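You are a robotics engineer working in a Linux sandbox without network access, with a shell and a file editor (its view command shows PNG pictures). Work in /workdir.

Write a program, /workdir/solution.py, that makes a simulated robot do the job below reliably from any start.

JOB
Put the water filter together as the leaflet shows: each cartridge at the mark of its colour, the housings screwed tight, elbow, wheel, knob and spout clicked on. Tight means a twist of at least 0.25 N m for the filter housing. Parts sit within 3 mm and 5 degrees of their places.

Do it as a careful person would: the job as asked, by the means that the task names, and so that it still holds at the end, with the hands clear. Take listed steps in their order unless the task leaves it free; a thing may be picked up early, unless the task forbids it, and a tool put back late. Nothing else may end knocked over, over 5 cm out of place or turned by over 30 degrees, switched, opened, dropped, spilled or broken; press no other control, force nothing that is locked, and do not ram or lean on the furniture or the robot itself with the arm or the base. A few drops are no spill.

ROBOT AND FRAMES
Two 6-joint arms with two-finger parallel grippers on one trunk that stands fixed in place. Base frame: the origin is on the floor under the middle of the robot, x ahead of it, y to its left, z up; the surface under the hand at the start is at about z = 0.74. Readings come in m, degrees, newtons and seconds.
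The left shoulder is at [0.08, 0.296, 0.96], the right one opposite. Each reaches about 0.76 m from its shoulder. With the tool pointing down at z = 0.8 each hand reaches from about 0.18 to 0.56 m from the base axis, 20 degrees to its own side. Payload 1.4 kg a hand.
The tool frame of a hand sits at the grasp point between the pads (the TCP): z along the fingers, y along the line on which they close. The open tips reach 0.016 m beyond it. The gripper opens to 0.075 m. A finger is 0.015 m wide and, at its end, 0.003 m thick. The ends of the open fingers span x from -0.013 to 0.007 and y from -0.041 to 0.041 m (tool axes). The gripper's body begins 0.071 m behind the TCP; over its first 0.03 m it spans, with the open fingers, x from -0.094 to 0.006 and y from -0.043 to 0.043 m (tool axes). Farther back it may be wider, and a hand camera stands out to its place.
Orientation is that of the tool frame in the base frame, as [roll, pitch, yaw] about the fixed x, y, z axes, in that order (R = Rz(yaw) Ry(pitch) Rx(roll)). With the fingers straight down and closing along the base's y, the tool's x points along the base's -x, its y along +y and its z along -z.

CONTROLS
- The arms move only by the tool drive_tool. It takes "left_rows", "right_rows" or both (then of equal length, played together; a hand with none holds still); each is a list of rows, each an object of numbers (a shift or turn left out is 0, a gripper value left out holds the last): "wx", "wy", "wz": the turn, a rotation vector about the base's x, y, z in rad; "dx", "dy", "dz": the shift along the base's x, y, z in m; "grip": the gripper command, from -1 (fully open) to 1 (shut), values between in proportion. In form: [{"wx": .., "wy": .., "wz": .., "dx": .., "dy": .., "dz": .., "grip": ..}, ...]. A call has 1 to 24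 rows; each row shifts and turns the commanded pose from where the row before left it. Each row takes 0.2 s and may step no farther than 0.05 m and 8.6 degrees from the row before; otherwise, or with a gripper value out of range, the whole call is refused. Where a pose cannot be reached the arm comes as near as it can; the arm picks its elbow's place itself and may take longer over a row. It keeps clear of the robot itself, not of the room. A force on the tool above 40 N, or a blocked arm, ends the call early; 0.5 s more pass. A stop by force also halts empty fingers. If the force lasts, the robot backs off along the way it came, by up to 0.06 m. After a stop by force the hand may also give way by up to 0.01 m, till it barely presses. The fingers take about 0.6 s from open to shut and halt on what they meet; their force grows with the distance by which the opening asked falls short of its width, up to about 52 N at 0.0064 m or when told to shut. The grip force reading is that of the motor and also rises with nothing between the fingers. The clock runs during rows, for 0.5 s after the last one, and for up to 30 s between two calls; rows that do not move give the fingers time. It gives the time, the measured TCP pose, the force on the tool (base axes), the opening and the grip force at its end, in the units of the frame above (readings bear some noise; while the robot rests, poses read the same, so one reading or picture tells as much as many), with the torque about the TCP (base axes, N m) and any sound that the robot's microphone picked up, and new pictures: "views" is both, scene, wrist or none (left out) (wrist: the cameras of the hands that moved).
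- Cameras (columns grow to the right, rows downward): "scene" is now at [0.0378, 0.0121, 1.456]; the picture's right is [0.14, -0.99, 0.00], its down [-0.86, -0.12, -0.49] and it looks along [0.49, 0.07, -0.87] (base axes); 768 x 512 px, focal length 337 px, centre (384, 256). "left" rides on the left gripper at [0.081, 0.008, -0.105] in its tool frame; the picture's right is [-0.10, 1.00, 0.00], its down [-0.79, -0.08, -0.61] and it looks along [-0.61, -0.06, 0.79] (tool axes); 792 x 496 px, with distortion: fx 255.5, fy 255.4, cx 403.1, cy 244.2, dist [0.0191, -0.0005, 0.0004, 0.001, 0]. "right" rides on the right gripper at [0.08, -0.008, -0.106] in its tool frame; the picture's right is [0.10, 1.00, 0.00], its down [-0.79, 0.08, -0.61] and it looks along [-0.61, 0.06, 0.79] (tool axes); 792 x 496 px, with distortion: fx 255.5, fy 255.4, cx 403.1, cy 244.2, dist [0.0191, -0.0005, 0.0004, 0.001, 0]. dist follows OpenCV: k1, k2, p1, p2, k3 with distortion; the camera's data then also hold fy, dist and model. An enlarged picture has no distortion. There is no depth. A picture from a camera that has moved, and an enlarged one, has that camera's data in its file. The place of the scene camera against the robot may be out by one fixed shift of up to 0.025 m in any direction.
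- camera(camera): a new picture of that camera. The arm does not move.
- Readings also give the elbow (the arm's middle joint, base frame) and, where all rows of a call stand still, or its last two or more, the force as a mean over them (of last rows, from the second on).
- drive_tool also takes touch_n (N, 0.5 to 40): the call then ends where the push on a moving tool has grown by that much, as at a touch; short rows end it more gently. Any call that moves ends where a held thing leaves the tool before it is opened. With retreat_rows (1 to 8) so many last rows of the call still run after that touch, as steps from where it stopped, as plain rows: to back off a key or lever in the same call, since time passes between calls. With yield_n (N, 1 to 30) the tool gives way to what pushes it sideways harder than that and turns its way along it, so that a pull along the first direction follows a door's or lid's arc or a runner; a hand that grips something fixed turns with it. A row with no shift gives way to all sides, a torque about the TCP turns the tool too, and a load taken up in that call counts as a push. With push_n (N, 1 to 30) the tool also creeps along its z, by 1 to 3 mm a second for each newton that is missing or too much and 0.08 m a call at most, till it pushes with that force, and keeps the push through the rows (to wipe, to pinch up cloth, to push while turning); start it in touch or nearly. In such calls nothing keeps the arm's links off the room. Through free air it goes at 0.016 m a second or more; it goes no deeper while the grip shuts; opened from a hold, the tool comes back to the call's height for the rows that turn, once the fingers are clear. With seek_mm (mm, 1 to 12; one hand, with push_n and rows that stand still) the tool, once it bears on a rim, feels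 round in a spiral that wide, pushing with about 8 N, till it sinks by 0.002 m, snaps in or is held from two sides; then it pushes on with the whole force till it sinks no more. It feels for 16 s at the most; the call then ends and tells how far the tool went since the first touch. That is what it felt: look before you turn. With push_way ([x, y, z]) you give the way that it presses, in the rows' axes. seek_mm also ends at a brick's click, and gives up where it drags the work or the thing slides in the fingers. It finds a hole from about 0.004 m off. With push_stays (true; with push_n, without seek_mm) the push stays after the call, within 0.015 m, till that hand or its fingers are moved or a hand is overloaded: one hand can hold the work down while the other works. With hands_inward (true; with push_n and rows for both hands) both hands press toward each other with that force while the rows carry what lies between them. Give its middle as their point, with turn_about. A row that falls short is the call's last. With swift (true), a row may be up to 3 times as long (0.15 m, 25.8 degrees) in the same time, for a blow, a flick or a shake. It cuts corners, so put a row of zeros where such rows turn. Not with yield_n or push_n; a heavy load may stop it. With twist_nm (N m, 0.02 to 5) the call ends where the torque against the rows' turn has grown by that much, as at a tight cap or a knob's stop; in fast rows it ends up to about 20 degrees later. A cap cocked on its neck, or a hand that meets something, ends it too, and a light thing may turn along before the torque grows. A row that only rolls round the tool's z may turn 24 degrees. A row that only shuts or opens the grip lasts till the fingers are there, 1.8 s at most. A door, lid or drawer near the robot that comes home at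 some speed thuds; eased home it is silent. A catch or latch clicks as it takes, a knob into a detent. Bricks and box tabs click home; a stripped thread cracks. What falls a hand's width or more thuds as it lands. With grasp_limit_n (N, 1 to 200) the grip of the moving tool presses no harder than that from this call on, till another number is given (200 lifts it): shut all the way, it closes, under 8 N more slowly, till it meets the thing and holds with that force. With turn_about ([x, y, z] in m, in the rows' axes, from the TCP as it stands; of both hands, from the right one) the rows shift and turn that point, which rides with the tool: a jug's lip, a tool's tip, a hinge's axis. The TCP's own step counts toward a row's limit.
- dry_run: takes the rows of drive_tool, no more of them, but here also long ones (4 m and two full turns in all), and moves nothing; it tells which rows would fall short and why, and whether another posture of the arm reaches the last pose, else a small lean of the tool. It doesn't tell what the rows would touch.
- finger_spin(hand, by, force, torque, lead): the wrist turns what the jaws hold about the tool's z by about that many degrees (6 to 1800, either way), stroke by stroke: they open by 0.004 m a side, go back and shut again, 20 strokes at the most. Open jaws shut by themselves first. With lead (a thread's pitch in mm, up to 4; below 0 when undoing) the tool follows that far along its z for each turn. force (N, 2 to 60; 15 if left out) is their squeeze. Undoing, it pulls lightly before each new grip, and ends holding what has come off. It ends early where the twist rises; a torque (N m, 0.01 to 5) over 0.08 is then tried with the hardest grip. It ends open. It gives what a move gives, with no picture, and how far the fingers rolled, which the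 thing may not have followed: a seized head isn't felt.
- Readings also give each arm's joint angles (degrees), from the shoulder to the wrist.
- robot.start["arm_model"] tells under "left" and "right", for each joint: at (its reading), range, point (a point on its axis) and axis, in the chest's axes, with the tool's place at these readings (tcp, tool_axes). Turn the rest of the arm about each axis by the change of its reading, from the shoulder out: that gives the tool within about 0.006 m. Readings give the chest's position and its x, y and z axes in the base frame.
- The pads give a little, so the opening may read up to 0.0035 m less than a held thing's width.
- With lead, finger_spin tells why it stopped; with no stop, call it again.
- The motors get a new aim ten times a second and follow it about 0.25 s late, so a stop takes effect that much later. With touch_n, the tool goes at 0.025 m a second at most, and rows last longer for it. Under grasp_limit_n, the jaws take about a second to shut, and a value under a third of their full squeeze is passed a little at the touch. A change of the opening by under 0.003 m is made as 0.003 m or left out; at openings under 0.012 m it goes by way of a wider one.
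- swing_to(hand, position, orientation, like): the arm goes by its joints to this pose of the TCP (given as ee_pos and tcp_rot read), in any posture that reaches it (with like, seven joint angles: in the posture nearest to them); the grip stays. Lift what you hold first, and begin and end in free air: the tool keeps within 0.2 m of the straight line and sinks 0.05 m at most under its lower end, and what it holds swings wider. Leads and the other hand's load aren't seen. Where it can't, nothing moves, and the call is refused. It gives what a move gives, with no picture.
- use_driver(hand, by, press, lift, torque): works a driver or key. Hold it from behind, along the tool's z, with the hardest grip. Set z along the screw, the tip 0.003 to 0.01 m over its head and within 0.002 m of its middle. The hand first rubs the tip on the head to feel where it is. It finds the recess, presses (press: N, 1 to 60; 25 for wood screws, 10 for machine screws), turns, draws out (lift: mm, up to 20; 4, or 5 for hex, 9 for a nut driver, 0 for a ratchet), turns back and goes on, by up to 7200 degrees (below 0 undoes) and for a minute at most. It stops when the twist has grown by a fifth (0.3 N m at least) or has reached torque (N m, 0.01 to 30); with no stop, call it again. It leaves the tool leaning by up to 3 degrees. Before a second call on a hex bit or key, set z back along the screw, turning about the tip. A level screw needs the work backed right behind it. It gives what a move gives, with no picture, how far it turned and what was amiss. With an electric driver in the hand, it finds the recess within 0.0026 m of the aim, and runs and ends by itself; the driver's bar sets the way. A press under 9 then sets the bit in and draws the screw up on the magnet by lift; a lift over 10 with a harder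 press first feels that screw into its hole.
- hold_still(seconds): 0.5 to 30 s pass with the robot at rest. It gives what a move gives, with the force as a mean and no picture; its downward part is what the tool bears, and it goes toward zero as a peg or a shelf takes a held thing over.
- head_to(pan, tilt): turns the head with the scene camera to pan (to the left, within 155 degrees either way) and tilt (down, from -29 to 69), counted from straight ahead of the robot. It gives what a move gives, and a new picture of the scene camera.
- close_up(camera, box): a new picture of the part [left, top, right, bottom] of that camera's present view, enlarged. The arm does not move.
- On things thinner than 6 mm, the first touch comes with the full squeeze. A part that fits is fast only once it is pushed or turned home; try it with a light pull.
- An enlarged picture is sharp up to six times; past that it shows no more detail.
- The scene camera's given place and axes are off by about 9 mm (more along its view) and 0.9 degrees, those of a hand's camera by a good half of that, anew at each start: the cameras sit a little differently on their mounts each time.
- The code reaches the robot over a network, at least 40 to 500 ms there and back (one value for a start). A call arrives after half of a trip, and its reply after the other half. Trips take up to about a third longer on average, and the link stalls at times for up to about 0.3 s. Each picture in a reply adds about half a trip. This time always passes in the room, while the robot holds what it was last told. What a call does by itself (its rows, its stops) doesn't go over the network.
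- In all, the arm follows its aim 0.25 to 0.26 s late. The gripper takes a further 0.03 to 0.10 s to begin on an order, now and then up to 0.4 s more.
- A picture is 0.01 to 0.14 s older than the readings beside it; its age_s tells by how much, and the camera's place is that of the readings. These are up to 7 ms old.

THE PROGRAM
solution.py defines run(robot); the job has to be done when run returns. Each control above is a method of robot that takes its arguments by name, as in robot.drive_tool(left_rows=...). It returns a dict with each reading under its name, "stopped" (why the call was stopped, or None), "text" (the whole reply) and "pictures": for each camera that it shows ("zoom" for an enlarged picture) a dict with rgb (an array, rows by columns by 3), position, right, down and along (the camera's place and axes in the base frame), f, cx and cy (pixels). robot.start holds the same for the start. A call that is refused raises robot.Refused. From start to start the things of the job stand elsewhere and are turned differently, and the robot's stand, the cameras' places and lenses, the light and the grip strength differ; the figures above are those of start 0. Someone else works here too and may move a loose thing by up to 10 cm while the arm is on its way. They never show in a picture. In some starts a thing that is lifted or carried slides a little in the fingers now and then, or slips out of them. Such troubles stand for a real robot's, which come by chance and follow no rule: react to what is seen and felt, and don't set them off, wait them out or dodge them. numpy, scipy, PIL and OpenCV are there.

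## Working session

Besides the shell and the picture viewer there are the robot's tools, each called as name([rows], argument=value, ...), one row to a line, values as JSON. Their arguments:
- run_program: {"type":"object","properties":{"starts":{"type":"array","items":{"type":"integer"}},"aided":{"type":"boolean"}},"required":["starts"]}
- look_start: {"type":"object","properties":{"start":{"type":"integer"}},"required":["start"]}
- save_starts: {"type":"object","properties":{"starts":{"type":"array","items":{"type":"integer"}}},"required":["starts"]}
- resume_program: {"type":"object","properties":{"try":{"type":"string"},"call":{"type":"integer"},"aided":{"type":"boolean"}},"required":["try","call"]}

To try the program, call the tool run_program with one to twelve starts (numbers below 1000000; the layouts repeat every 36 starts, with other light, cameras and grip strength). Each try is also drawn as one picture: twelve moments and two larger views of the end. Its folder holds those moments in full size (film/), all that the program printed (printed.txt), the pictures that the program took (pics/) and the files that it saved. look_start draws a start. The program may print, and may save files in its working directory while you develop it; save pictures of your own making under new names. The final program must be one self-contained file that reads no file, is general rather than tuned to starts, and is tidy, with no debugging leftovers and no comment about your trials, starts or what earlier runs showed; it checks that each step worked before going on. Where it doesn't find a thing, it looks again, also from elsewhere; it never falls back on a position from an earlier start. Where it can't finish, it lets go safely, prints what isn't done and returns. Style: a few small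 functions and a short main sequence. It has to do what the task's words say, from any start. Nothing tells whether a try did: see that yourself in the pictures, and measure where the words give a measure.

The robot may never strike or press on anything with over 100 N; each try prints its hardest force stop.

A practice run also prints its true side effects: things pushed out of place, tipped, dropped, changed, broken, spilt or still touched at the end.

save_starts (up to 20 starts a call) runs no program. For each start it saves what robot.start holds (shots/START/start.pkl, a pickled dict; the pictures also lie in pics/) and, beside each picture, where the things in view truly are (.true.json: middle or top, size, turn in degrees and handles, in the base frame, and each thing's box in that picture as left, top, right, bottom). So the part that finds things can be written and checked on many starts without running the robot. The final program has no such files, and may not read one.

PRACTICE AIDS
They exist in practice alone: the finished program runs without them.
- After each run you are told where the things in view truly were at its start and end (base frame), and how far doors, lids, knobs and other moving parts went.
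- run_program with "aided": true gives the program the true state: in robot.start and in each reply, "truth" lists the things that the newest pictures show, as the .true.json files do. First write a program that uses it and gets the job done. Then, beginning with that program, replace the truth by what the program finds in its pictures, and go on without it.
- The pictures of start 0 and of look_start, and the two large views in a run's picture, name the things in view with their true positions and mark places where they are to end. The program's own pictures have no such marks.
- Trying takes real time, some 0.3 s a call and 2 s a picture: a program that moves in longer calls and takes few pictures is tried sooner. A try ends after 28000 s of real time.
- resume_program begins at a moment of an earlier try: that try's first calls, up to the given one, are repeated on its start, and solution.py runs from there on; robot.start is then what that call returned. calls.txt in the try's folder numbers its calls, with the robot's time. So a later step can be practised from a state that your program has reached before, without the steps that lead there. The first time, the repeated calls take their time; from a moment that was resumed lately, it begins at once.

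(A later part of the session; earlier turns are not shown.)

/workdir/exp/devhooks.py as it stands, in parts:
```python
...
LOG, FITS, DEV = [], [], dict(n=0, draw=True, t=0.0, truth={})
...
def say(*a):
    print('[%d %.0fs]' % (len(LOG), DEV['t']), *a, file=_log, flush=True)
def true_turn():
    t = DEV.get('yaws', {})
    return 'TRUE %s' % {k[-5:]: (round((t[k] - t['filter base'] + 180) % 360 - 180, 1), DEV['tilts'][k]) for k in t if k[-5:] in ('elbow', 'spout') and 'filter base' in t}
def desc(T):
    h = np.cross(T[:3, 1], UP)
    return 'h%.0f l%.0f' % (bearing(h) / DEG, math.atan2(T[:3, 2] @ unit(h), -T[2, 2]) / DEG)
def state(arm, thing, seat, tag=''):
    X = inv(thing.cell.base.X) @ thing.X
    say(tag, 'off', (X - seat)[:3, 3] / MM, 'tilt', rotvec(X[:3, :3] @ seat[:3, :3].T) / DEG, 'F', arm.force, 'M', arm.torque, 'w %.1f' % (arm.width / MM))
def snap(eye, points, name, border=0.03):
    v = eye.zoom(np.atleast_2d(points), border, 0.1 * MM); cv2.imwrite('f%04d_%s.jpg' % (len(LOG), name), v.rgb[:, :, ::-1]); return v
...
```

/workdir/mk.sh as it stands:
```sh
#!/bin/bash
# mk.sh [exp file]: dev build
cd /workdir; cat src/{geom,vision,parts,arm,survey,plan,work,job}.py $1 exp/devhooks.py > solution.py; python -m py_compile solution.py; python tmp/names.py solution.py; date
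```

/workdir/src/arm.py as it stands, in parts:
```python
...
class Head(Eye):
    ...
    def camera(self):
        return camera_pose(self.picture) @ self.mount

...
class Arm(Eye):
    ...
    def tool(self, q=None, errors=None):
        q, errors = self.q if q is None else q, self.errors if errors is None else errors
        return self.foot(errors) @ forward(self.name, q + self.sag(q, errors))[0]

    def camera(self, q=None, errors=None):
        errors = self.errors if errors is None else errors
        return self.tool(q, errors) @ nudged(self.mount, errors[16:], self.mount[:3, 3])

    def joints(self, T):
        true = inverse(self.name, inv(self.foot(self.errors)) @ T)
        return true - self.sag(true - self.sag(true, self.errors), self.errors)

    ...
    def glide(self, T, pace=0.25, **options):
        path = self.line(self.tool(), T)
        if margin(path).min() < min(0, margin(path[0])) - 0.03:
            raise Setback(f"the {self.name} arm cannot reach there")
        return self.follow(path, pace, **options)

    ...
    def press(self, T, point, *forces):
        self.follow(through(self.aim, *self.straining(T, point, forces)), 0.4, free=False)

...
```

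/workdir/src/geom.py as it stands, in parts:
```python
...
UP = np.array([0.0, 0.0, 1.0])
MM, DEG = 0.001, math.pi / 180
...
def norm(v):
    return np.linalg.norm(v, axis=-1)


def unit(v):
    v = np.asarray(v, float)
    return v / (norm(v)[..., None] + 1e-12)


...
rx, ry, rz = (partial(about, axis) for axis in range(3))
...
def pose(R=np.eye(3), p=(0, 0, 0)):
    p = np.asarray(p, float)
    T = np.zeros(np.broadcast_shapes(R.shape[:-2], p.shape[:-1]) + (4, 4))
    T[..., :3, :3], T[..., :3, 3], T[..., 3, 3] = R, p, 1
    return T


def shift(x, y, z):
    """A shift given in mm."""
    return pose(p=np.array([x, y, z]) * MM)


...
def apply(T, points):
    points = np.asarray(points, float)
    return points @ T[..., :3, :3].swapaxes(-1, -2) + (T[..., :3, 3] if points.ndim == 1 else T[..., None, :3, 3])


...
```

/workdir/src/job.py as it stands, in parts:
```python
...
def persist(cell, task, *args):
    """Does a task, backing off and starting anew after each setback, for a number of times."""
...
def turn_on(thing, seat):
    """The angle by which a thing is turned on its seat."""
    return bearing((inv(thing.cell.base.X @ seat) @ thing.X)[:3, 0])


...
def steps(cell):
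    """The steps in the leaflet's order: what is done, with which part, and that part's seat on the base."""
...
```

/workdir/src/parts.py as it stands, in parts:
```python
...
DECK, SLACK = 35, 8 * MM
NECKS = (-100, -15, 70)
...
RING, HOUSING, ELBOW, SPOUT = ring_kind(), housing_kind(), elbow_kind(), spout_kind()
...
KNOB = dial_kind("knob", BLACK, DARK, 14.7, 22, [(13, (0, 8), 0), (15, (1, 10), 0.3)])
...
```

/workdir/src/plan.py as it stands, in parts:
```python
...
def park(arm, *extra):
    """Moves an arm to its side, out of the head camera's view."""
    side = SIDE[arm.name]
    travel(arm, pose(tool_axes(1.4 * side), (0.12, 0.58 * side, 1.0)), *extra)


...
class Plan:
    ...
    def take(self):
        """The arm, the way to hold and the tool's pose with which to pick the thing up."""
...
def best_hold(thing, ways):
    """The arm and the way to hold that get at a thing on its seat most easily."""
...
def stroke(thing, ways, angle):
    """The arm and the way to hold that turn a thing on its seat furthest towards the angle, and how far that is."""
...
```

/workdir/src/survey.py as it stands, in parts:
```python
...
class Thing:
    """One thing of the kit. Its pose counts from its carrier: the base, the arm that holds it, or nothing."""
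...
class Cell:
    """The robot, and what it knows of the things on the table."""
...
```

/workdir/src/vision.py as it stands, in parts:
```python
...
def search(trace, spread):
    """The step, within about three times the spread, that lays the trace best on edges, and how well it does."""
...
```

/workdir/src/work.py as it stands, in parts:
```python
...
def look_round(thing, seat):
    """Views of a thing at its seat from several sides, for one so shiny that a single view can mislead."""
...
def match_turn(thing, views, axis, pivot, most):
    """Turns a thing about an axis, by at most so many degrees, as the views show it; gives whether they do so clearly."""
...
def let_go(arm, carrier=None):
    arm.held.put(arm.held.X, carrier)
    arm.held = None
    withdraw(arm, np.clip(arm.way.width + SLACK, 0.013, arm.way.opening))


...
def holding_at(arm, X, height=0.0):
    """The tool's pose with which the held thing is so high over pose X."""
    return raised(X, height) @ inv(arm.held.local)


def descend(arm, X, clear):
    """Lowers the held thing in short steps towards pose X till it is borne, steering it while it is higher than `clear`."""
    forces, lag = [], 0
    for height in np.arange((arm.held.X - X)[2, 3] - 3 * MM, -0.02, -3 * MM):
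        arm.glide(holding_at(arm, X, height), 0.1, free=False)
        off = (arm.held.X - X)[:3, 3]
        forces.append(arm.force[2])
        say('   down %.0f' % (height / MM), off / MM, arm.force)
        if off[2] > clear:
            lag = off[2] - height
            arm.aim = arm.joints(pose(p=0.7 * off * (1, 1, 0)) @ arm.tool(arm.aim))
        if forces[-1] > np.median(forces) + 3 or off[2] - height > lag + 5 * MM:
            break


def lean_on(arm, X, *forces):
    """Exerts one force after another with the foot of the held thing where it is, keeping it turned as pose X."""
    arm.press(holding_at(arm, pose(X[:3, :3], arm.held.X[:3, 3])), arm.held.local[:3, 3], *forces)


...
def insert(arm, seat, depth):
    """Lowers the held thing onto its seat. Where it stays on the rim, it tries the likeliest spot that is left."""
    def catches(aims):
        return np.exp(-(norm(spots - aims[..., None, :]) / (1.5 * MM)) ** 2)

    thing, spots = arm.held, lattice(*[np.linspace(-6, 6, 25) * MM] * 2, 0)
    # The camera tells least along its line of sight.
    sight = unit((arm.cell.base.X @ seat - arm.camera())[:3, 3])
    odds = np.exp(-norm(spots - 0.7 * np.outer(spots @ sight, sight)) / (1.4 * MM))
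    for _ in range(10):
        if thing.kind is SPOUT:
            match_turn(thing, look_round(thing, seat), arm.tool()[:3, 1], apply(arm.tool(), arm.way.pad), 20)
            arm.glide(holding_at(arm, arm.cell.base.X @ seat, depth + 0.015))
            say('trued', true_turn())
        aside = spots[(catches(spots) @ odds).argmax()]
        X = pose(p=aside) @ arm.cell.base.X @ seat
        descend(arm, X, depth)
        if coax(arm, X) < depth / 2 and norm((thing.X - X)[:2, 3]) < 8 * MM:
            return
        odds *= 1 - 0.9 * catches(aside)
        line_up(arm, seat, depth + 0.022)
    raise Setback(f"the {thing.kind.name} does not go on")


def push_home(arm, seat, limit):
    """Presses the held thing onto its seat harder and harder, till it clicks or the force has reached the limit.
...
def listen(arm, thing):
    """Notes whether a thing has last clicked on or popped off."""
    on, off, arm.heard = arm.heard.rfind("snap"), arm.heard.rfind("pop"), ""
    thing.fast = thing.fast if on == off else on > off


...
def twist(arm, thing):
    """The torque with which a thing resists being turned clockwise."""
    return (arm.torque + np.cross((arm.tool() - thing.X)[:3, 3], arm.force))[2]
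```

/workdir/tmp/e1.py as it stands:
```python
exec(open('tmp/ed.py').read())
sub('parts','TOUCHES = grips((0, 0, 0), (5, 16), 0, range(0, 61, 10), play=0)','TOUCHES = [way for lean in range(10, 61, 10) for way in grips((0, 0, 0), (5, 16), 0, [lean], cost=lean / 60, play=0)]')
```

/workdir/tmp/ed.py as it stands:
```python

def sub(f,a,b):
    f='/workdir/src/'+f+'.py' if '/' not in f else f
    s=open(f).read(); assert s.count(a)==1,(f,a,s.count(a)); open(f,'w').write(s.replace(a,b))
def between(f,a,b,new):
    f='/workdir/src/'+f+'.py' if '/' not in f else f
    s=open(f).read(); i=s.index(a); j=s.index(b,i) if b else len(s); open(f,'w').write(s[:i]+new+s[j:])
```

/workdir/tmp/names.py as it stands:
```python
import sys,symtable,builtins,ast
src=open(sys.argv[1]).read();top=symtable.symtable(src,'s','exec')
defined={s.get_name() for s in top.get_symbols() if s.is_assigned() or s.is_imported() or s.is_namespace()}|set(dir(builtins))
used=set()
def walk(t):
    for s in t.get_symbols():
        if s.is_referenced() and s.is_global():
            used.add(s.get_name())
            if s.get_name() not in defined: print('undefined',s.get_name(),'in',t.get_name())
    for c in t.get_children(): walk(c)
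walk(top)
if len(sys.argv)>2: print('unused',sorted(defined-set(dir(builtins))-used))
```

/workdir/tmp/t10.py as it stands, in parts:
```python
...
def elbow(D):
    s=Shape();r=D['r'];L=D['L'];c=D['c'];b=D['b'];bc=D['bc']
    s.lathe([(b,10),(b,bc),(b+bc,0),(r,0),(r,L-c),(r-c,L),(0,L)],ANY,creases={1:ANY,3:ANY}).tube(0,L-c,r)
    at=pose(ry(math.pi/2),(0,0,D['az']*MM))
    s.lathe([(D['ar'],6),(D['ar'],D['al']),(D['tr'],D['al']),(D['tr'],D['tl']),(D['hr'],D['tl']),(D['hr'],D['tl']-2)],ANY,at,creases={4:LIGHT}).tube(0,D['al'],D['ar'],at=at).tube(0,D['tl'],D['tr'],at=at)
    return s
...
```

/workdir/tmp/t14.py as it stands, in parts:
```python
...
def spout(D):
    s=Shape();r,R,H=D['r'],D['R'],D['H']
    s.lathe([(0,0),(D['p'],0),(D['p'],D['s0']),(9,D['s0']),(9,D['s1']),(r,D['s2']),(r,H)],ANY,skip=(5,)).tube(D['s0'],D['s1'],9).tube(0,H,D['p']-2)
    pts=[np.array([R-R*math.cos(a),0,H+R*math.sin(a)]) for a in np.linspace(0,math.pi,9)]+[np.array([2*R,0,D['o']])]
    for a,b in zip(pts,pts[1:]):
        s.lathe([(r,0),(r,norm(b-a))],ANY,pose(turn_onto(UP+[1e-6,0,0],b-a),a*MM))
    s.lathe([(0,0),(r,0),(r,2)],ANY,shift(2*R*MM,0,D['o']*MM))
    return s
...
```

```bash
cd /workdir && python - <<'E'
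exec(open('tmp/ed.py').read())
between('work','def descend(','def lean_on(','''def descend(arm, X, clear):
    """Lowers the held thing in short steps towards pose X till it is borne, steering it while it sinks above `clear`."""
    forces, lags, before = [], [], (arm.held.X - X)[2, 3]
    for height in np.arange(before - 3 * MM, -0.02, -3 * MM):
        arm.glide(holding_at(arm, X, height), 0.1, free=False)
        off = (arm.held.X - X)[:3, 3]
        forces.append(arm.force[2])
        say('   down %.0f' % (height / MM), off / MM, arm.force)
        if clear < off[2] < before - MM or not lags:
            lags.append(off[2] - height)
            arm.aim = arm.joints(pose(p=0.7 * off * (1, 1, 0)) @ arm.tool(arm.aim))
        if forces[-1] > np.median(forces) + 3 or off[2] - height > np.median(lags) + 6 * MM:
            break
        before = off[2]


''')
sub('work','''    # The camera tells least along its line of sight.
    sight = unit((arm.cell.base.X @ seat - arm.camera())[:3, 3])
    odds = np.exp(-norm(spots - 0.7 * np.outer(spots @ sight, sight)) / (1.4 * MM))
''','''    # The jaws centre the thing and the camera sees it best along the line on which they close.
    across = arm.tool()[:3, 1]
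    odds = np.exp(-norm(spots + np.outer(spots @ across, across)) / (2.6 * MM))
''')
E
cat > tmp/t106.py <<'E'
import glob,re,numpy as np
num=lambda s:np.array([float(x) for x in s.split()])
# replay the old logs' descents through the new stop rule: at which height would it stop, and where did the old one end
early=[];n=0
for f in sorted(glob.glob('runs/03[4-7]_start*/log.txt')):
    step=None;seq=[]
    for l in list(open(f))+['x']:
        m=re.search(r'   down (-?\d+) \[(.*?)\] \[(.*?)\]',l)
        if m: seq.append((int(m[1]),num(m[2])[2],num(m[3])[2]));continue
        if seq and '!!' not in l:
            n+=1;clear={'ge':24,'ng':8,'ow':14,'el':8,'ob':12,'ut':22,'':4}[step[-2:]] if 'coaxed' in l or 'press' in l or 'match' in l or 'look_at' in l else 4
            lags=[];before=seq[0][0]+3;F=[]
            for i,(h,z,fz) in enumerate(seq):
                if clear<z<before-1 or not lags: lags.append(z-h)
                if z-h>np.median(lags)+6: break
                before=z
            if z>seq[-1][1]+2: early.append((f[5:17],step,z,seq[-1][1],[round(a[1]-a[0]) for a in seq]))
            seq=[]
        if '=== STEP' in l: step=l.split()[-1]
print(n,len(early))
for e in early: print(e)
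E
python tmp/t106.py | sed 's/np.float64//g' | cut -c1-170
```

```text
452 7
('034_start243', 'housing', (21.44), (2.81), [-8, -1, -8, 0, 0, 1, 0, 2, 3, 6, 8])
('036_start342', 'spout', (20.25), (1.27), [1, 1, 1, 2, 4, 3, 3, 6, 8, 9, 8, 6, 7, 7, 6, 9, 11])
('036_start356', 'cartridge', (42.68), (-0.13), [-5, -5, -2, 2, 2, 3, 2, 3, 4, 3, 4, 3, 5, 5, 4, 5, 4, 4, 4, 7, 10])
('036_start359', 'spout', (22.64), (1.76), [2, 2, 3, 2, 2, 3, 4, 7, 10, 12, 15, 16, 13, 14, 14, 13, 14, 16, 19])
('037_start361', 'wheel', (21.12), (0.26), [-4, -3, -1, -2, 3, -1, 2, 5, 3, 4, 4, 5, 5, 6, 6, 9, 11])
('037_start413', 'spout', (22.73), (20.25), [0, 0, 0, 0, 1, 2, 5, 9, 11, 13, 15, 18])
('037_start413', 'spout', (21.11), (0.83), [1, 0, 0, 3, 4, 1, 3, 6, 8, 10, 7, 7, 7, 7, 7, 9, 12])
```

```bash
cd /workdir && python - <<'E'
exec(open('tmp/ed.py').read())
sub('work','''    forces, lags, before = [], [], (arm.held.X - X)[2, 3]
''','''    forces, lag, before = [], 0, (arm.held.X - X)[2, 3]
''')
sub('work','''        if clear < off[2] < before - MM or not lags:
            lags.append(off[2] - height)
''','''        if clear < off[2] < before - MM:
            lag = off[2] - height
''')
sub('work','off[2] - height > np.median(lags) + 6 * MM:','off[2] - height > lag + (5 if off[2] < clear else 7) * MM:')
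s=open('tmp/t106.py').read()
s=s.replace("lags=[];before=seq[0][0]+3;F=[]","lag=0;before=seq[0][0]+3").replace("if clear<z<before-1 or not lags: lags.append(z-h)","if clear<z<before-1: lag=z-h").replace("if z-h>np.median(lags)+6: break","if z-h>lag+(5 if z<clear else 7): break")
open('tmp/t106.py','w').write(s)
E
python tmp/t106.py | sed 's/np.float64//g' | cut -c1-170
cat > exp/twist.py <<'E'


def truth(cell, thing):
    snap(cell.head, apply(cell.base.X @ thing.seat, thing.kind.corners), 'truth')
    return true_turn()


def run(robot):
    cell = Cell(robot)
    DEV['draw'] = False
    for arm in cell.arms:
        persist(cell, calibrate, arm)
    persist(cell, survey, cell)
    DEV['draw'] = True
    plan = steps(cell)
    for kind, seat in [(HOUSING, shift(x, 0, DECK + 4)) for x in NECKS] + [(KNOB, shift(160, -28, DECK))]:
        ghost = Thing(cell, kind)
        ghost.local, ghost.carrier, ghost.fast = seat, cell.base, True
        cell.things.append(ghost)
    sign = 1 if int(robot.start['right_ee_pos'][0] * 1e4) % 2 else -1
    for i in (9, 12):
        step, thing, seat = plan[i]
        say('=== STEP', i, thing.kind.name)
        try:
            persist(cell, mount, step, thing, seat @ pose(rz(sign * 7 * DEG)))
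            seen = match_turn(thing, look_round(thing, seat), UP, thing.X[:3, 3], 16)
            say('ASKEW', seen, turn_on(thing, seat) / DEG, truth(cell, thing))
            arm, way = stroke(thing, thing.kind.grips, -turn_on(thing, seat))[:2] if thing.kind is SPOUT else best_hold(thing, thing.kind.grips)
            say('twist grip', arm.name, desc(thing.X @ way.T), way.at / MM)
            take(arm, thing, way)
            X, way_round = thing.X, -np.sign(turn_on(thing, seat))
            for angle in np.arange(0, 16, 1.5):
                arm.press(holding_at(arm, X @ pose(rz(way_round * angle * DEG))), thing.local[:3, 3], -1 * UP)
                listen(arm, thing)
                state(arm, thing, seat, 'twist %.1f %.2f' % (angle, twist(arm, thing)))
                if not thing.fast:
                    break
            say('LOOSE', thing.fast, truth(cell, thing))
            arm.glide(holding_at(arm, cell.base.X @ seat), free=False)
            listen(arm, thing)
            say('STRAIGHT', thing.fast, turn_on(thing, seat) / DEG, truth(cell, thing))
            if not thing.fast:
                push_home(arm, seat, 31)
            let_go(arm, cell.base)
            listen(arm, thing)
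            park(arm)
            say('END', thing.fast, truth(cell, thing))
        except Setback as trouble:
            print(f"Stopped: {trouble}.")
            persist(cell, stand_back, cell)
    print(cell.elbow.fast, cell.spout.fast, true_turn(), 'setbacks', DEV.get('setbacks', 0))
E
./mk.sh exp/twist.py
```

```text
452 9
('034_start243', 'housing', (21.44), (2.81), [-8, -1, -8, 0, 0, 1, 0, 2, 3, 6, 8])
('036_start342', 'spout', (20.25), (1.27), [1, 1, 1, 2, 4, 3, 3, 6, 8, 9, 8, 6, 7, 7, 6, 9, 11])
('036_start359', 'spout', (22.33), (1.76), [2, 2, 3, 2, 2, 3, 4, 7, 10, 12, 15, 16, 13, 14, 14, 13, 14, 16, 19])
('037_start365', 'cartridge', (49.01), (-0.78), [7, 9, 8, 10, 10, 11, 9, 8, 8, 10, 9, 9, 9, 10, 11, 11, 10, 11, 11, 13, 16])
('037_start366', 'cartridge', (49.37), (18.81), [7, 8, 10, 9, 8, 8, 10, 9, 10, 10, 10, 11, 13, 16])
('037_start366', 'cartridge', (50.99), (-1.82), [9, 8, 9, 10, 9, 9, 10, 10, 11, 10, 9, 11, 12, 13, 8, 9, 10, 10, 11, 14, 16])
('037_start413', 'cartridge', (2.22), (-0.71), [0, 0, -1, 2, 1, 1, 1, 0, 4, 3, 4, 5, 5, 5, 4, 4, 6, 8, 9])
('037_start413', 'elbow', (11.73), (0.77), [2, -1, 1, 3, 2, 0, 2, 4, 1, 4, 4, 6, 4, 2, 4, 6, 10])
('037_start413', 'spout', (21.11), (0.83), [1, 0, 0, 3, 4, 1, 3, 6, 8, 10, 7, 7, 7, 7, 7, 9, 12])
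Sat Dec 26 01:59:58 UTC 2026
```

```bash
cd /workdir && cat mk.sh && wc -l src/*.py exp/*.py solution.py && cat exp/twist.py
```

```text
#!/bin/bash
# mk.sh [exp file]: dev build
cd /workdir; cat src/{geom,vision,parts,arm,survey,plan,work,job}.py $1 exp/devhooks.py > solution.py; python -m py_compile solution.py; python tmp/names.py solution.py; date
   197 src/arm.py
   171 src/geom.py
   405 src/job.py
   223 src/parts.py
   224 src/plan.py
   193 src/survey.py
   333 src/vision.py
   305 src/work.py
   113 exp/devhooks.py
    49 exp/e1.py
    68 exp/e10.py
    90 exp/e11.py
    19 exp/e12.py
    45 exp/e2.py
    61 exp/e20.py
    43 exp/e21.py
    53 exp/e3.py
    17 exp/e4.py
    13 exp/e5.py
    27 exp/e6.py
     8 exp/e7.py
    16 exp/e8.py
    27 exp/e9.py
    27 exp/full.py
    28 exp/rings.py
    30 exp/rob0.py
    24 exp/spout.py
    24 exp/tail.py
    51 exp/twist.py
  2215 solution.py
  5099 total


def truth(cell, thing):
    snap(cell.head, apply(cell.base.X @ thing.seat, thing.kind.corners), 'truth')
    return true_turn()


def run(robot):
    cell = Cell(robot)
    DEV['draw'] = False
    for arm in cell.arms:
        persist(cell, calibrate, arm)
    persist(cell, survey, cell)
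    DEV['draw'] = True
    plan = steps(cell)
    for kind, seat in [(HOUSING, shift(x, 0, DECK + 4)) for x in NECKS] + [(KNOB, shift(160, -28, DECK))]:
        ghost = Thing(cell, kind)
        ghost.local, ghost.carrier, ghost.fast = seat, cell.base, True
        cell.things.append(ghost)
    sign = 1 if int(robot.start['right_ee_pos'][0] * 1e4) % 2 else -1
    for i in (9, 12):
        step, thing, seat = plan[i]
        say('=== STEP', i, thing.kind.name)
        try:
            persist(cell, mount, step, thing, seat @ pose(rz(sign * 7 * DEG)))
            seen = match_turn(thing, look_round(thing, seat), UP, thing.X[:3, 3], 16)
            say('ASKEW', seen, turn_on(thing, seat) / DEG, truth(cell, thing))
            arm, way = stroke(thing, thing.kind.grips, -turn_on(thing, seat))[:2] if thing.kind is SPOUT else best_hold(thing, thing.kind.grips)
            say('twist grip', arm.name, desc(thing.X @ way.T), way.at / MM)
            take(arm, thing, way)
            X, way_round = thing.X, -np.sign(turn_on(thing, seat))
            for angle in np.arange(0, 16, 1.5):
                arm.press(holding_at(arm, X @ pose(rz(way_round * angle * DEG))), thing.local[:3, 3], -1 * UP)
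                listen(arm, thing)
                state(arm, thing, seat, 'twist %.1f %.2f' % (angle, twist(arm, thing)))
                if not thing.fast:
                    break
            say('LOOSE', thing.fast, truth(cell, thing))
            arm.glide(holding_at(arm, cell.base.X @ seat), free=False)
            listen(arm, thing)
            say('STRAIGHT', thing.fast, turn_on(thing, seat) / DEG, truth(cell, thing))
            if not thing.fast:
                push_home(arm, seat, 31)
            let_go(arm, cell.base)
            listen(arm, thing)
            park(arm)
            say('END', thing.fast, truth(cell, thing))
        except Setback as trouble:
            print(f"Stopped: {trouble}.")
            persist(cell, stand_back, cell)
    print(cell.elbow.fast, cell.spout.fast, true_turn(), 'setbacks', DEV.get('setbacks', 0))
```

```bash
cd /workdir && cat src/work.py
```

```text
# ---------------------------------------------------------------- handling


def close_view(eye, thing):
    return eye.zoom(apply(thing.X, thing.kind.corners), 0.02, 0.2 * MM)


def look(arm, thing, shifts, yaw):
    """Refines a thing's pose, known to so many mm and degrees, with the hand's camera. On its seat it may lean."""
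    lean, pivot = (0.7, thing.middle) if thing.carrier is None else (3, thing.X[:3, 3])
    fit = arm.cell.fit(thing, thing.X, [close_view(arm, thing)], doubt(shifts, (lean, lean, yaw)), pivot)
    if fit.share < 0.5 and fit.count >= 25:
        raise Setback(f"the {thing.kind.name} is not where it was")
    thing.put(fit.X, thing.carrier)


def look_in_hand(arm):
    """Refines the pose of what the hand holds, which may have slid in the fingers; gives how much it has changed."""
    thing, T = arm.held, arm.tool()
    X, view, pad, axes = thing.X, close_view(arm, thing), apply(T, arm.way.pad), T[:3, :3]
    fit = arm.cell.fit(thing, T @ arm.grasp, [view], doubt((1, 0.5, 1), 1, axes), pad)
    for swing in np.radians((0, -25, 25, -50, 50)):
        guess = nudged(T @ arm.grasp, np.r_[0, 0, 0, swing * axes[:, 1]], pad)
        loose = arm.cell.fit(thing, guess, [view], doubt((6, 0.7, 6), (1.5, 12, 1.5), axes), pad)
        if merit(loose) > merit(fit) + (0.2 if thing.kind is SPOUT else 0.08):
            fit, arm.grasp = loose, inv(T) @ loose.X
        if fit.share > 0.6:
            break
    if fit.share < 0.45:
        raise Setback(f"the {thing.kind.name} has shifted in the fingers")
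    thing.put(fit.X, arm)
    return norm(apply(fit.X - X, thing.kind.corners)).max()


def look_at_base(arm, seat):
    """Refines the base's pose with the head's camera, and then round a seat with the hand's."""
    cell, base, shares = arm.cell, arm.cell.base, []
    base.put(raised(upright(base.X), TABLE - base.X[2, 3]))
    patch = seat[:3, 3] * (1, 1, 0) + lattice((-0.05, 0.05), (-0.04, 0.04), DECK * MM)
    for eye, points, spread in ((cell.head, BASE.corners, doubt((4, 4, 0.1), (0.05, 0.05, 1.5))), (arm, patch, doubt(1.3, 0.4))):
        fit = cell.fit(base, base.X, [eye.zoom(apply(base.X, points), 0.02)], spread, apply(base.X, seat[:3, 3]))
        if fit.count >= 40:
            shares.append(fit.share)
            base.put(fit.X if fit.share > 0.6 else base.X)
    if max(shares, default=1) < 0.6:
        raise Setback("the base is not where it was")


def look_round(thing, seat):
    """Views of a thing at its seat from several sides, for one so shiny that a single view can mislead."""
    cell, views, corners = thing.cell, [], apply(thing.X, thing.kind.corners)
    arm, other = sorted(cell.arms, key=lambda arm: (arm.held is thing, norm(FOOT[arm.name] - thing.middle)))
    if other.held is None:
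        park(other)
    for q in lookouts(arm, corners, 3, cell.chance):
        with suppress(Setback):
            travel(arm, arm.tool(q))
            views.append(arm.zoom(corners, 0.04))
    park(arm)
    look_at_base(arm, seat)
    return [view.behind(cell.bodies(thing)) for view in views + [cell.head.zoom(corners, 0.04)]]


def match_turn(thing, views, axis, pivot, most):
    """Turns a thing about an axis, by at most so many degrees, as the views show it; gives whether they do so clearly."""
    def turned(angle):
        return nudged(thing.X, np.r_[0, 0, 0, angle * axis], pivot)

    def fits(angle, turn):
        return [Fit(thing.kind.shape, turned(angle), [view], pivot, doubt(1.8, turn)) for view in views]

    best = max(np.radians(range(-most, most + 1, 2)), key=lambda angle: sum(f.count * (f.share - 0.4) for f in fits(angle, 0.9)))
    clear = [fit for fit in fits(best, 1.5) if merit(fit) > 0.55 and axis @ fit.covariance[3:, 3:] @ axis < DEG ** 2]
    say('match_turn', 'best %.1f' % (best / DEG), [(round(f.share, 2), f.count, round(float(step_between(thing.X, f.X, pivot)[3:] @ axis) / DEG, 1), round(float(axis @ f.covariance[3:, 3:] @ axis) ** .5 / DEG, 2)) for f in fits(best, 1.5)], true_turn())
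    if clear:
        thing.put(turned(np.median([step_between(thing.X, fit.X, pivot)[3:] @ axis for fit in clear])), thing.carrier)
    return bool(clear)


def approach(arm, thing, way):
    """Brings the open fingers round a thing."""
    park(arm.cell.other(arm))
    travel(arm, above(thing.X @ way.T))
    arm.jaws(way.opening)
    look(arm, thing, (5, 5, 1.2), 5)
    arm.glide(arm.within_reach(above(thing.X @ way.T, 0.03), way.pad))
    look(arm, thing, (1.5, 1.5, 1), 2)
    T = arm.within_reach(thing.X @ way.T, way.pad)
    arm.glide(T, 0.15)
    arm.settle(T, way.pad, 1.2 * MM, 3)


def grips_it(arm, way):
    return max(way.width - 4.5 * MM, 0.8 * MM) < arm.width < way.width + 3 * MM


def shut(arm, thing, way):
    arm.jaws(0)
    say('gripped', thing.kind.name, arm.width / MM, 'err', apply(inv(thing.X @ way.T) @ arm.tool(), way.pad) / MM - way.pad / MM)
    if not grips_it(arm, way):
        arm.jaws(way.opening)
        raise Setback(f"the fingers missed the {thing.kind.name}")


def take(arm, thing, way):
    """Grips a thing, which the fingers centre between them."""
    approach(arm, thing, way)
    shut(arm, thing, way)
    thing.origin = thing.X
    thing.put(thing.X, arm)
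    thing.local = pose(p=(0, -apply(thing.local, way.at)[1], 0)) @ thing.local
    arm.held, arm.way, arm.grasp, arm.heard = thing, way, thing.local, ""


def pick(thing, arm, way, T):
    thing.put(T @ inv(way.T))
    take(arm, thing, way)
    T = arm.tool()
    for height in (0.008, 0.02, 0.05):
        arm.glide(raised(T, height), 0.2)
    if not grips_it(arm, way):
        raise Setback(f"the {thing.kind.name} has slipped from the fingers")


def let_go(arm, carrier=None):
    arm.held.put(arm.held.X, carrier)
    arm.held = None
    withdraw(arm, np.clip(arm.way.width + SLACK, 0.013, arm.way.opening))


def withdraw(arm, opening):
    arm.jaws(opening)
    arm.follow(arm.line(arm.tool(), above(arm.tool(), 0.07)).clip(Q_LOW, Q_HIGH), 0.2)


def holding_at(arm, X, height=0.0):
    """The tool's pose with which the held thing is so high over pose X."""
    return raised(X, height) @ inv(arm.held.local)


def descend(arm, X, clear):
    """Lowers the held thing in short steps towards pose X till it is borne, steering it while it sinks above `clear`."""
    forces, lag, before = [], 0, (arm.held.X - X)[2, 3]
    for height in np.arange(before - 3 * MM, -0.02, -3 * MM):
        arm.glide(holding_at(arm, X, height), 0.1, free=False)
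        off = (arm.held.X - X)[:3, 3]
        forces.append(arm.force[2])
        say('   down %.0f' % (height / MM), off / MM, arm.force)
        if clear < off[2] < before - MM:
            lag = off[2] - height
            arm.aim = arm.joints(pose(p=0.7 * off * (1, 1, 0)) @ arm.tool(arm.aim))
        if forces[-1] > np.median(forces) + 3 or off[2] - height > lag + (5 if off[2] < clear else 7) * MM:
            break
        before = off[2]


def lean_on(arm, X, *forces):
    """Exerts one force after another with the foot of the held thing where it is, keeping it turned as pose X."""
    arm.press(holding_at(arm, pose(X[:3, :3], arm.held.X[:3, 3])), arm.held.local[:3, 3], *forces)


def coax(arm, X):
    """Works the held thing down to pose X with a light push that circles; gives how high over X it stops sinking."""
    before, height, sway = np.inf, (arm.held.X - X)[2, 3], 1.2 if arm.held.kind is SPOUT else 2.5
    while 2 * MM < height < before - MM:
        lean_on(arm, X, *(sway * rz(2 * circle(16))[..., 0] - 5 * UP), -5 * UP)
        say('   coaxed', (arm.held.X - X)[:3, 3] / MM, arm.force)
        lean_on(arm, X, 0 * UP)
        before, height = height, (arm.held.X - X)[2, 3]
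        say('   relaxed', (arm.held.X - X)[:3, 3] / MM, arm.force)
    return height


def bear_down(arm, X, force):
    """Presses the held thing down at pose X, pushing aside no more than it takes to keep the soft arm near its aim."""
    T, foot, forces = holding_at(arm, X), arm.held.local[:3, 3], force * lattice(*[np.linspace(-0.6, 0.6, 49)] * 2, -1)
    aims = arm.straining(T, foot, forces)
    excess = [norm((arm.tool(aims) - T)[:, :3, 3]) - 0.097, 0.5 * (np.abs(aims - arm.joints(T)).max(1) - 10 * DEG), -margin(aims)]
    arm.press(T, foot, forces[(norm(forces[:, :2]) + 1000 * np.clip(excess, 0, None).sum(0)).argmin()])


def set_down(arm, X):
    """Puts the held thing down at pose X."""
    thing = arm.held
    travel(arm, holding_at(arm, X, 0.045 if thing.kind is SPOUT else 0.025))
    with suppress(Setback):
        look_in_hand(arm)
    descend(arm, X, 4 * MM)
    lean_on(arm, X, 0 * UP)
    if (thing.X - X)[2, 3] > 0.015:
        raise Setback(f"something is in the way of the {thing.kind.name}")
    let_go(arm)
    thing.put(pose(X[:3, :3], np.r_[thing.X[:2, 3], X[2, 3]]))
    look(arm, thing, (2, 2, 1.2), 4)


def fetch(thing, seat, depth):
    """Brings a thing over its seat; gives the arm, and the seat turned as the thing is."""
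    plan = Plan(thing, seat, depth + 0.012)
    for _ in range(7):
        if not isinstance(thing.carrier, Arm):
            choice = plan.take()
            say('take', thing.kind.name, choice[0].name, desc(choice[2]), choice[1].at / MM)
            pick(thing, *choice)
        arm = thing.carrier
        final, X = plan.bring(arm)
        say('bring', final, desc(holding_at(arm, X)), X[:3, 3])
        if not final:
            set_down(arm, X)
            continue
        turned = inv(thing.cell.base.X) @ X
        travel(arm, holding_at(arm, X, depth + 0.025))
        look_at_base(arm, seat)
        if look_in_hand(arm) < 4 * MM:
            return arm, pose(rz(bearing(turned[:3, 0])), seat[:3, 3])
    raise Setback(f"the {thing.kind.name} could not be brought to its place")


def line_up(arm, seat, height):
    """Brings the held thing to a height over its seat, and sees anew where both are."""
    arm.glide(holding_at(arm, arm.cell.base.X @ seat, height))
    look_at_base(arm, seat)
    look_in_hand(arm)
    state(arm, arm.held, seat, 'lined up')


def hover(arm, seat, height):
    """Holds the held thing just over its seat, at a height."""
    line_up(arm, seat, height + 2 * MM)
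    arm.settle(holding_at(arm, arm.cell.base.X @ seat, height), arm.held.local[:3, 3], vertical=0.3)
    state(arm, arm.held, seat, 'hovers')


def insert(arm, seat, depth):
    """Lowers the held thing onto its seat. Where it stays on the rim, it tries the likeliest spot that is left."""
    def catches(aims):
        return np.exp(-(norm(spots - aims[..., None, :]) / (1.5 * MM)) ** 2)

    thing, spots = arm.held, lattice(*[np.linspace(-6, 6, 25) * MM] * 2, 0)
    # The jaws centre the thing and the camera sees it best along the line on which they close.
    across = arm.tool()[:3, 1]
    odds = np.exp(-norm(spots + np.outer(spots @ across, across)) / (2.6 * MM))
    for _ in range(10):
        if thing.kind is SPOUT:
            match_turn(thing, look_round(thing, seat), arm.tool()[:3, 1], apply(arm.tool(), arm.way.pad), 20)
            arm.glide(holding_at(arm, arm.cell.base.X @ seat, depth + 0.015))
            say('trued', true_turn())
        aside = spots[(catches(spots) @ odds).argmax()]
        X = pose(p=aside) @ arm.cell.base.X @ seat
        descend(arm, X, depth)
        if coax(arm, X) < depth / 2 and norm((thing.X - X)[:2, 3]) < 8 * MM:
            return
        odds *= 1 - 0.9 * catches(aside)
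        line_up(arm, seat, depth + 0.022)
    raise Setback(f"the {thing.kind.name} does not go on")


def push_home(arm, seat, limit):
    """Presses the held thing onto its seat harder and harder, till it clicks or the force has reached the limit.

    If it pops off again as the hand eases, it is pressed on anew, and the hand eases less.
    """
    thing, X = arm.held, arm.cell.base.X @ seat
    for left_over in (0.5, 1.5, 2.5):
        for force in np.arange(7, limit + 1, 1.5):
            with suppress(Setback):
                bear_down(arm, X, force)
            state(arm, arm.held, seat, 'press %.1f' % force)
            listen(arm, thing)
            if thing.fast or not grips_it(arm, arm.way):
                break
        for force in (4, left_over):
            lean_on(arm, thing.X, -force * UP)
        state(arm, arm.held, seat, 'relaxed')
        clicked = thing.fast
        listen(arm, thing)
        if thing.fast or not clicked:
            break


def listen(arm, thing):
    """Notes whether a thing has last clicked on or popped off."""
    on, off, arm.heard = arm.heard.rfind("snap"), arm.heard.rfind("pop"), ""
    thing.fast = thing.fast if on == off else on > off


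def measure(arm, thing, seat):
    """How far a thing on the base is from its seat, as a shift and a turn in the base's axes."""
    look_at_base(arm, seat)
    look(arm, thing, (1, 1, 2.5), 1)
    state(arm, thing, seat, 'measured')
    return step_between(seat, thing.local, seat[:3, 3])


def wind(arm, thing, way, start, end, pace, down=0.0, **options):
    """Turns the hand about the axis of a thing on its seat, pressing down."""
    q = arm.joints(thing.X @ pose(rz(np.linspace(start, end, 16))) @ way.T)
    return arm.follow(q + torques(arm.name, q, -down * UP, way.pad) / STIFFNESS, pace, free=not down, **options)


def twist(arm, thing):
    """The torque with which a thing resists being turned clockwise."""
    return (arm.torque + np.cross((arm.tool() - thing.X)[:3, 3], arm.force))[2]
```

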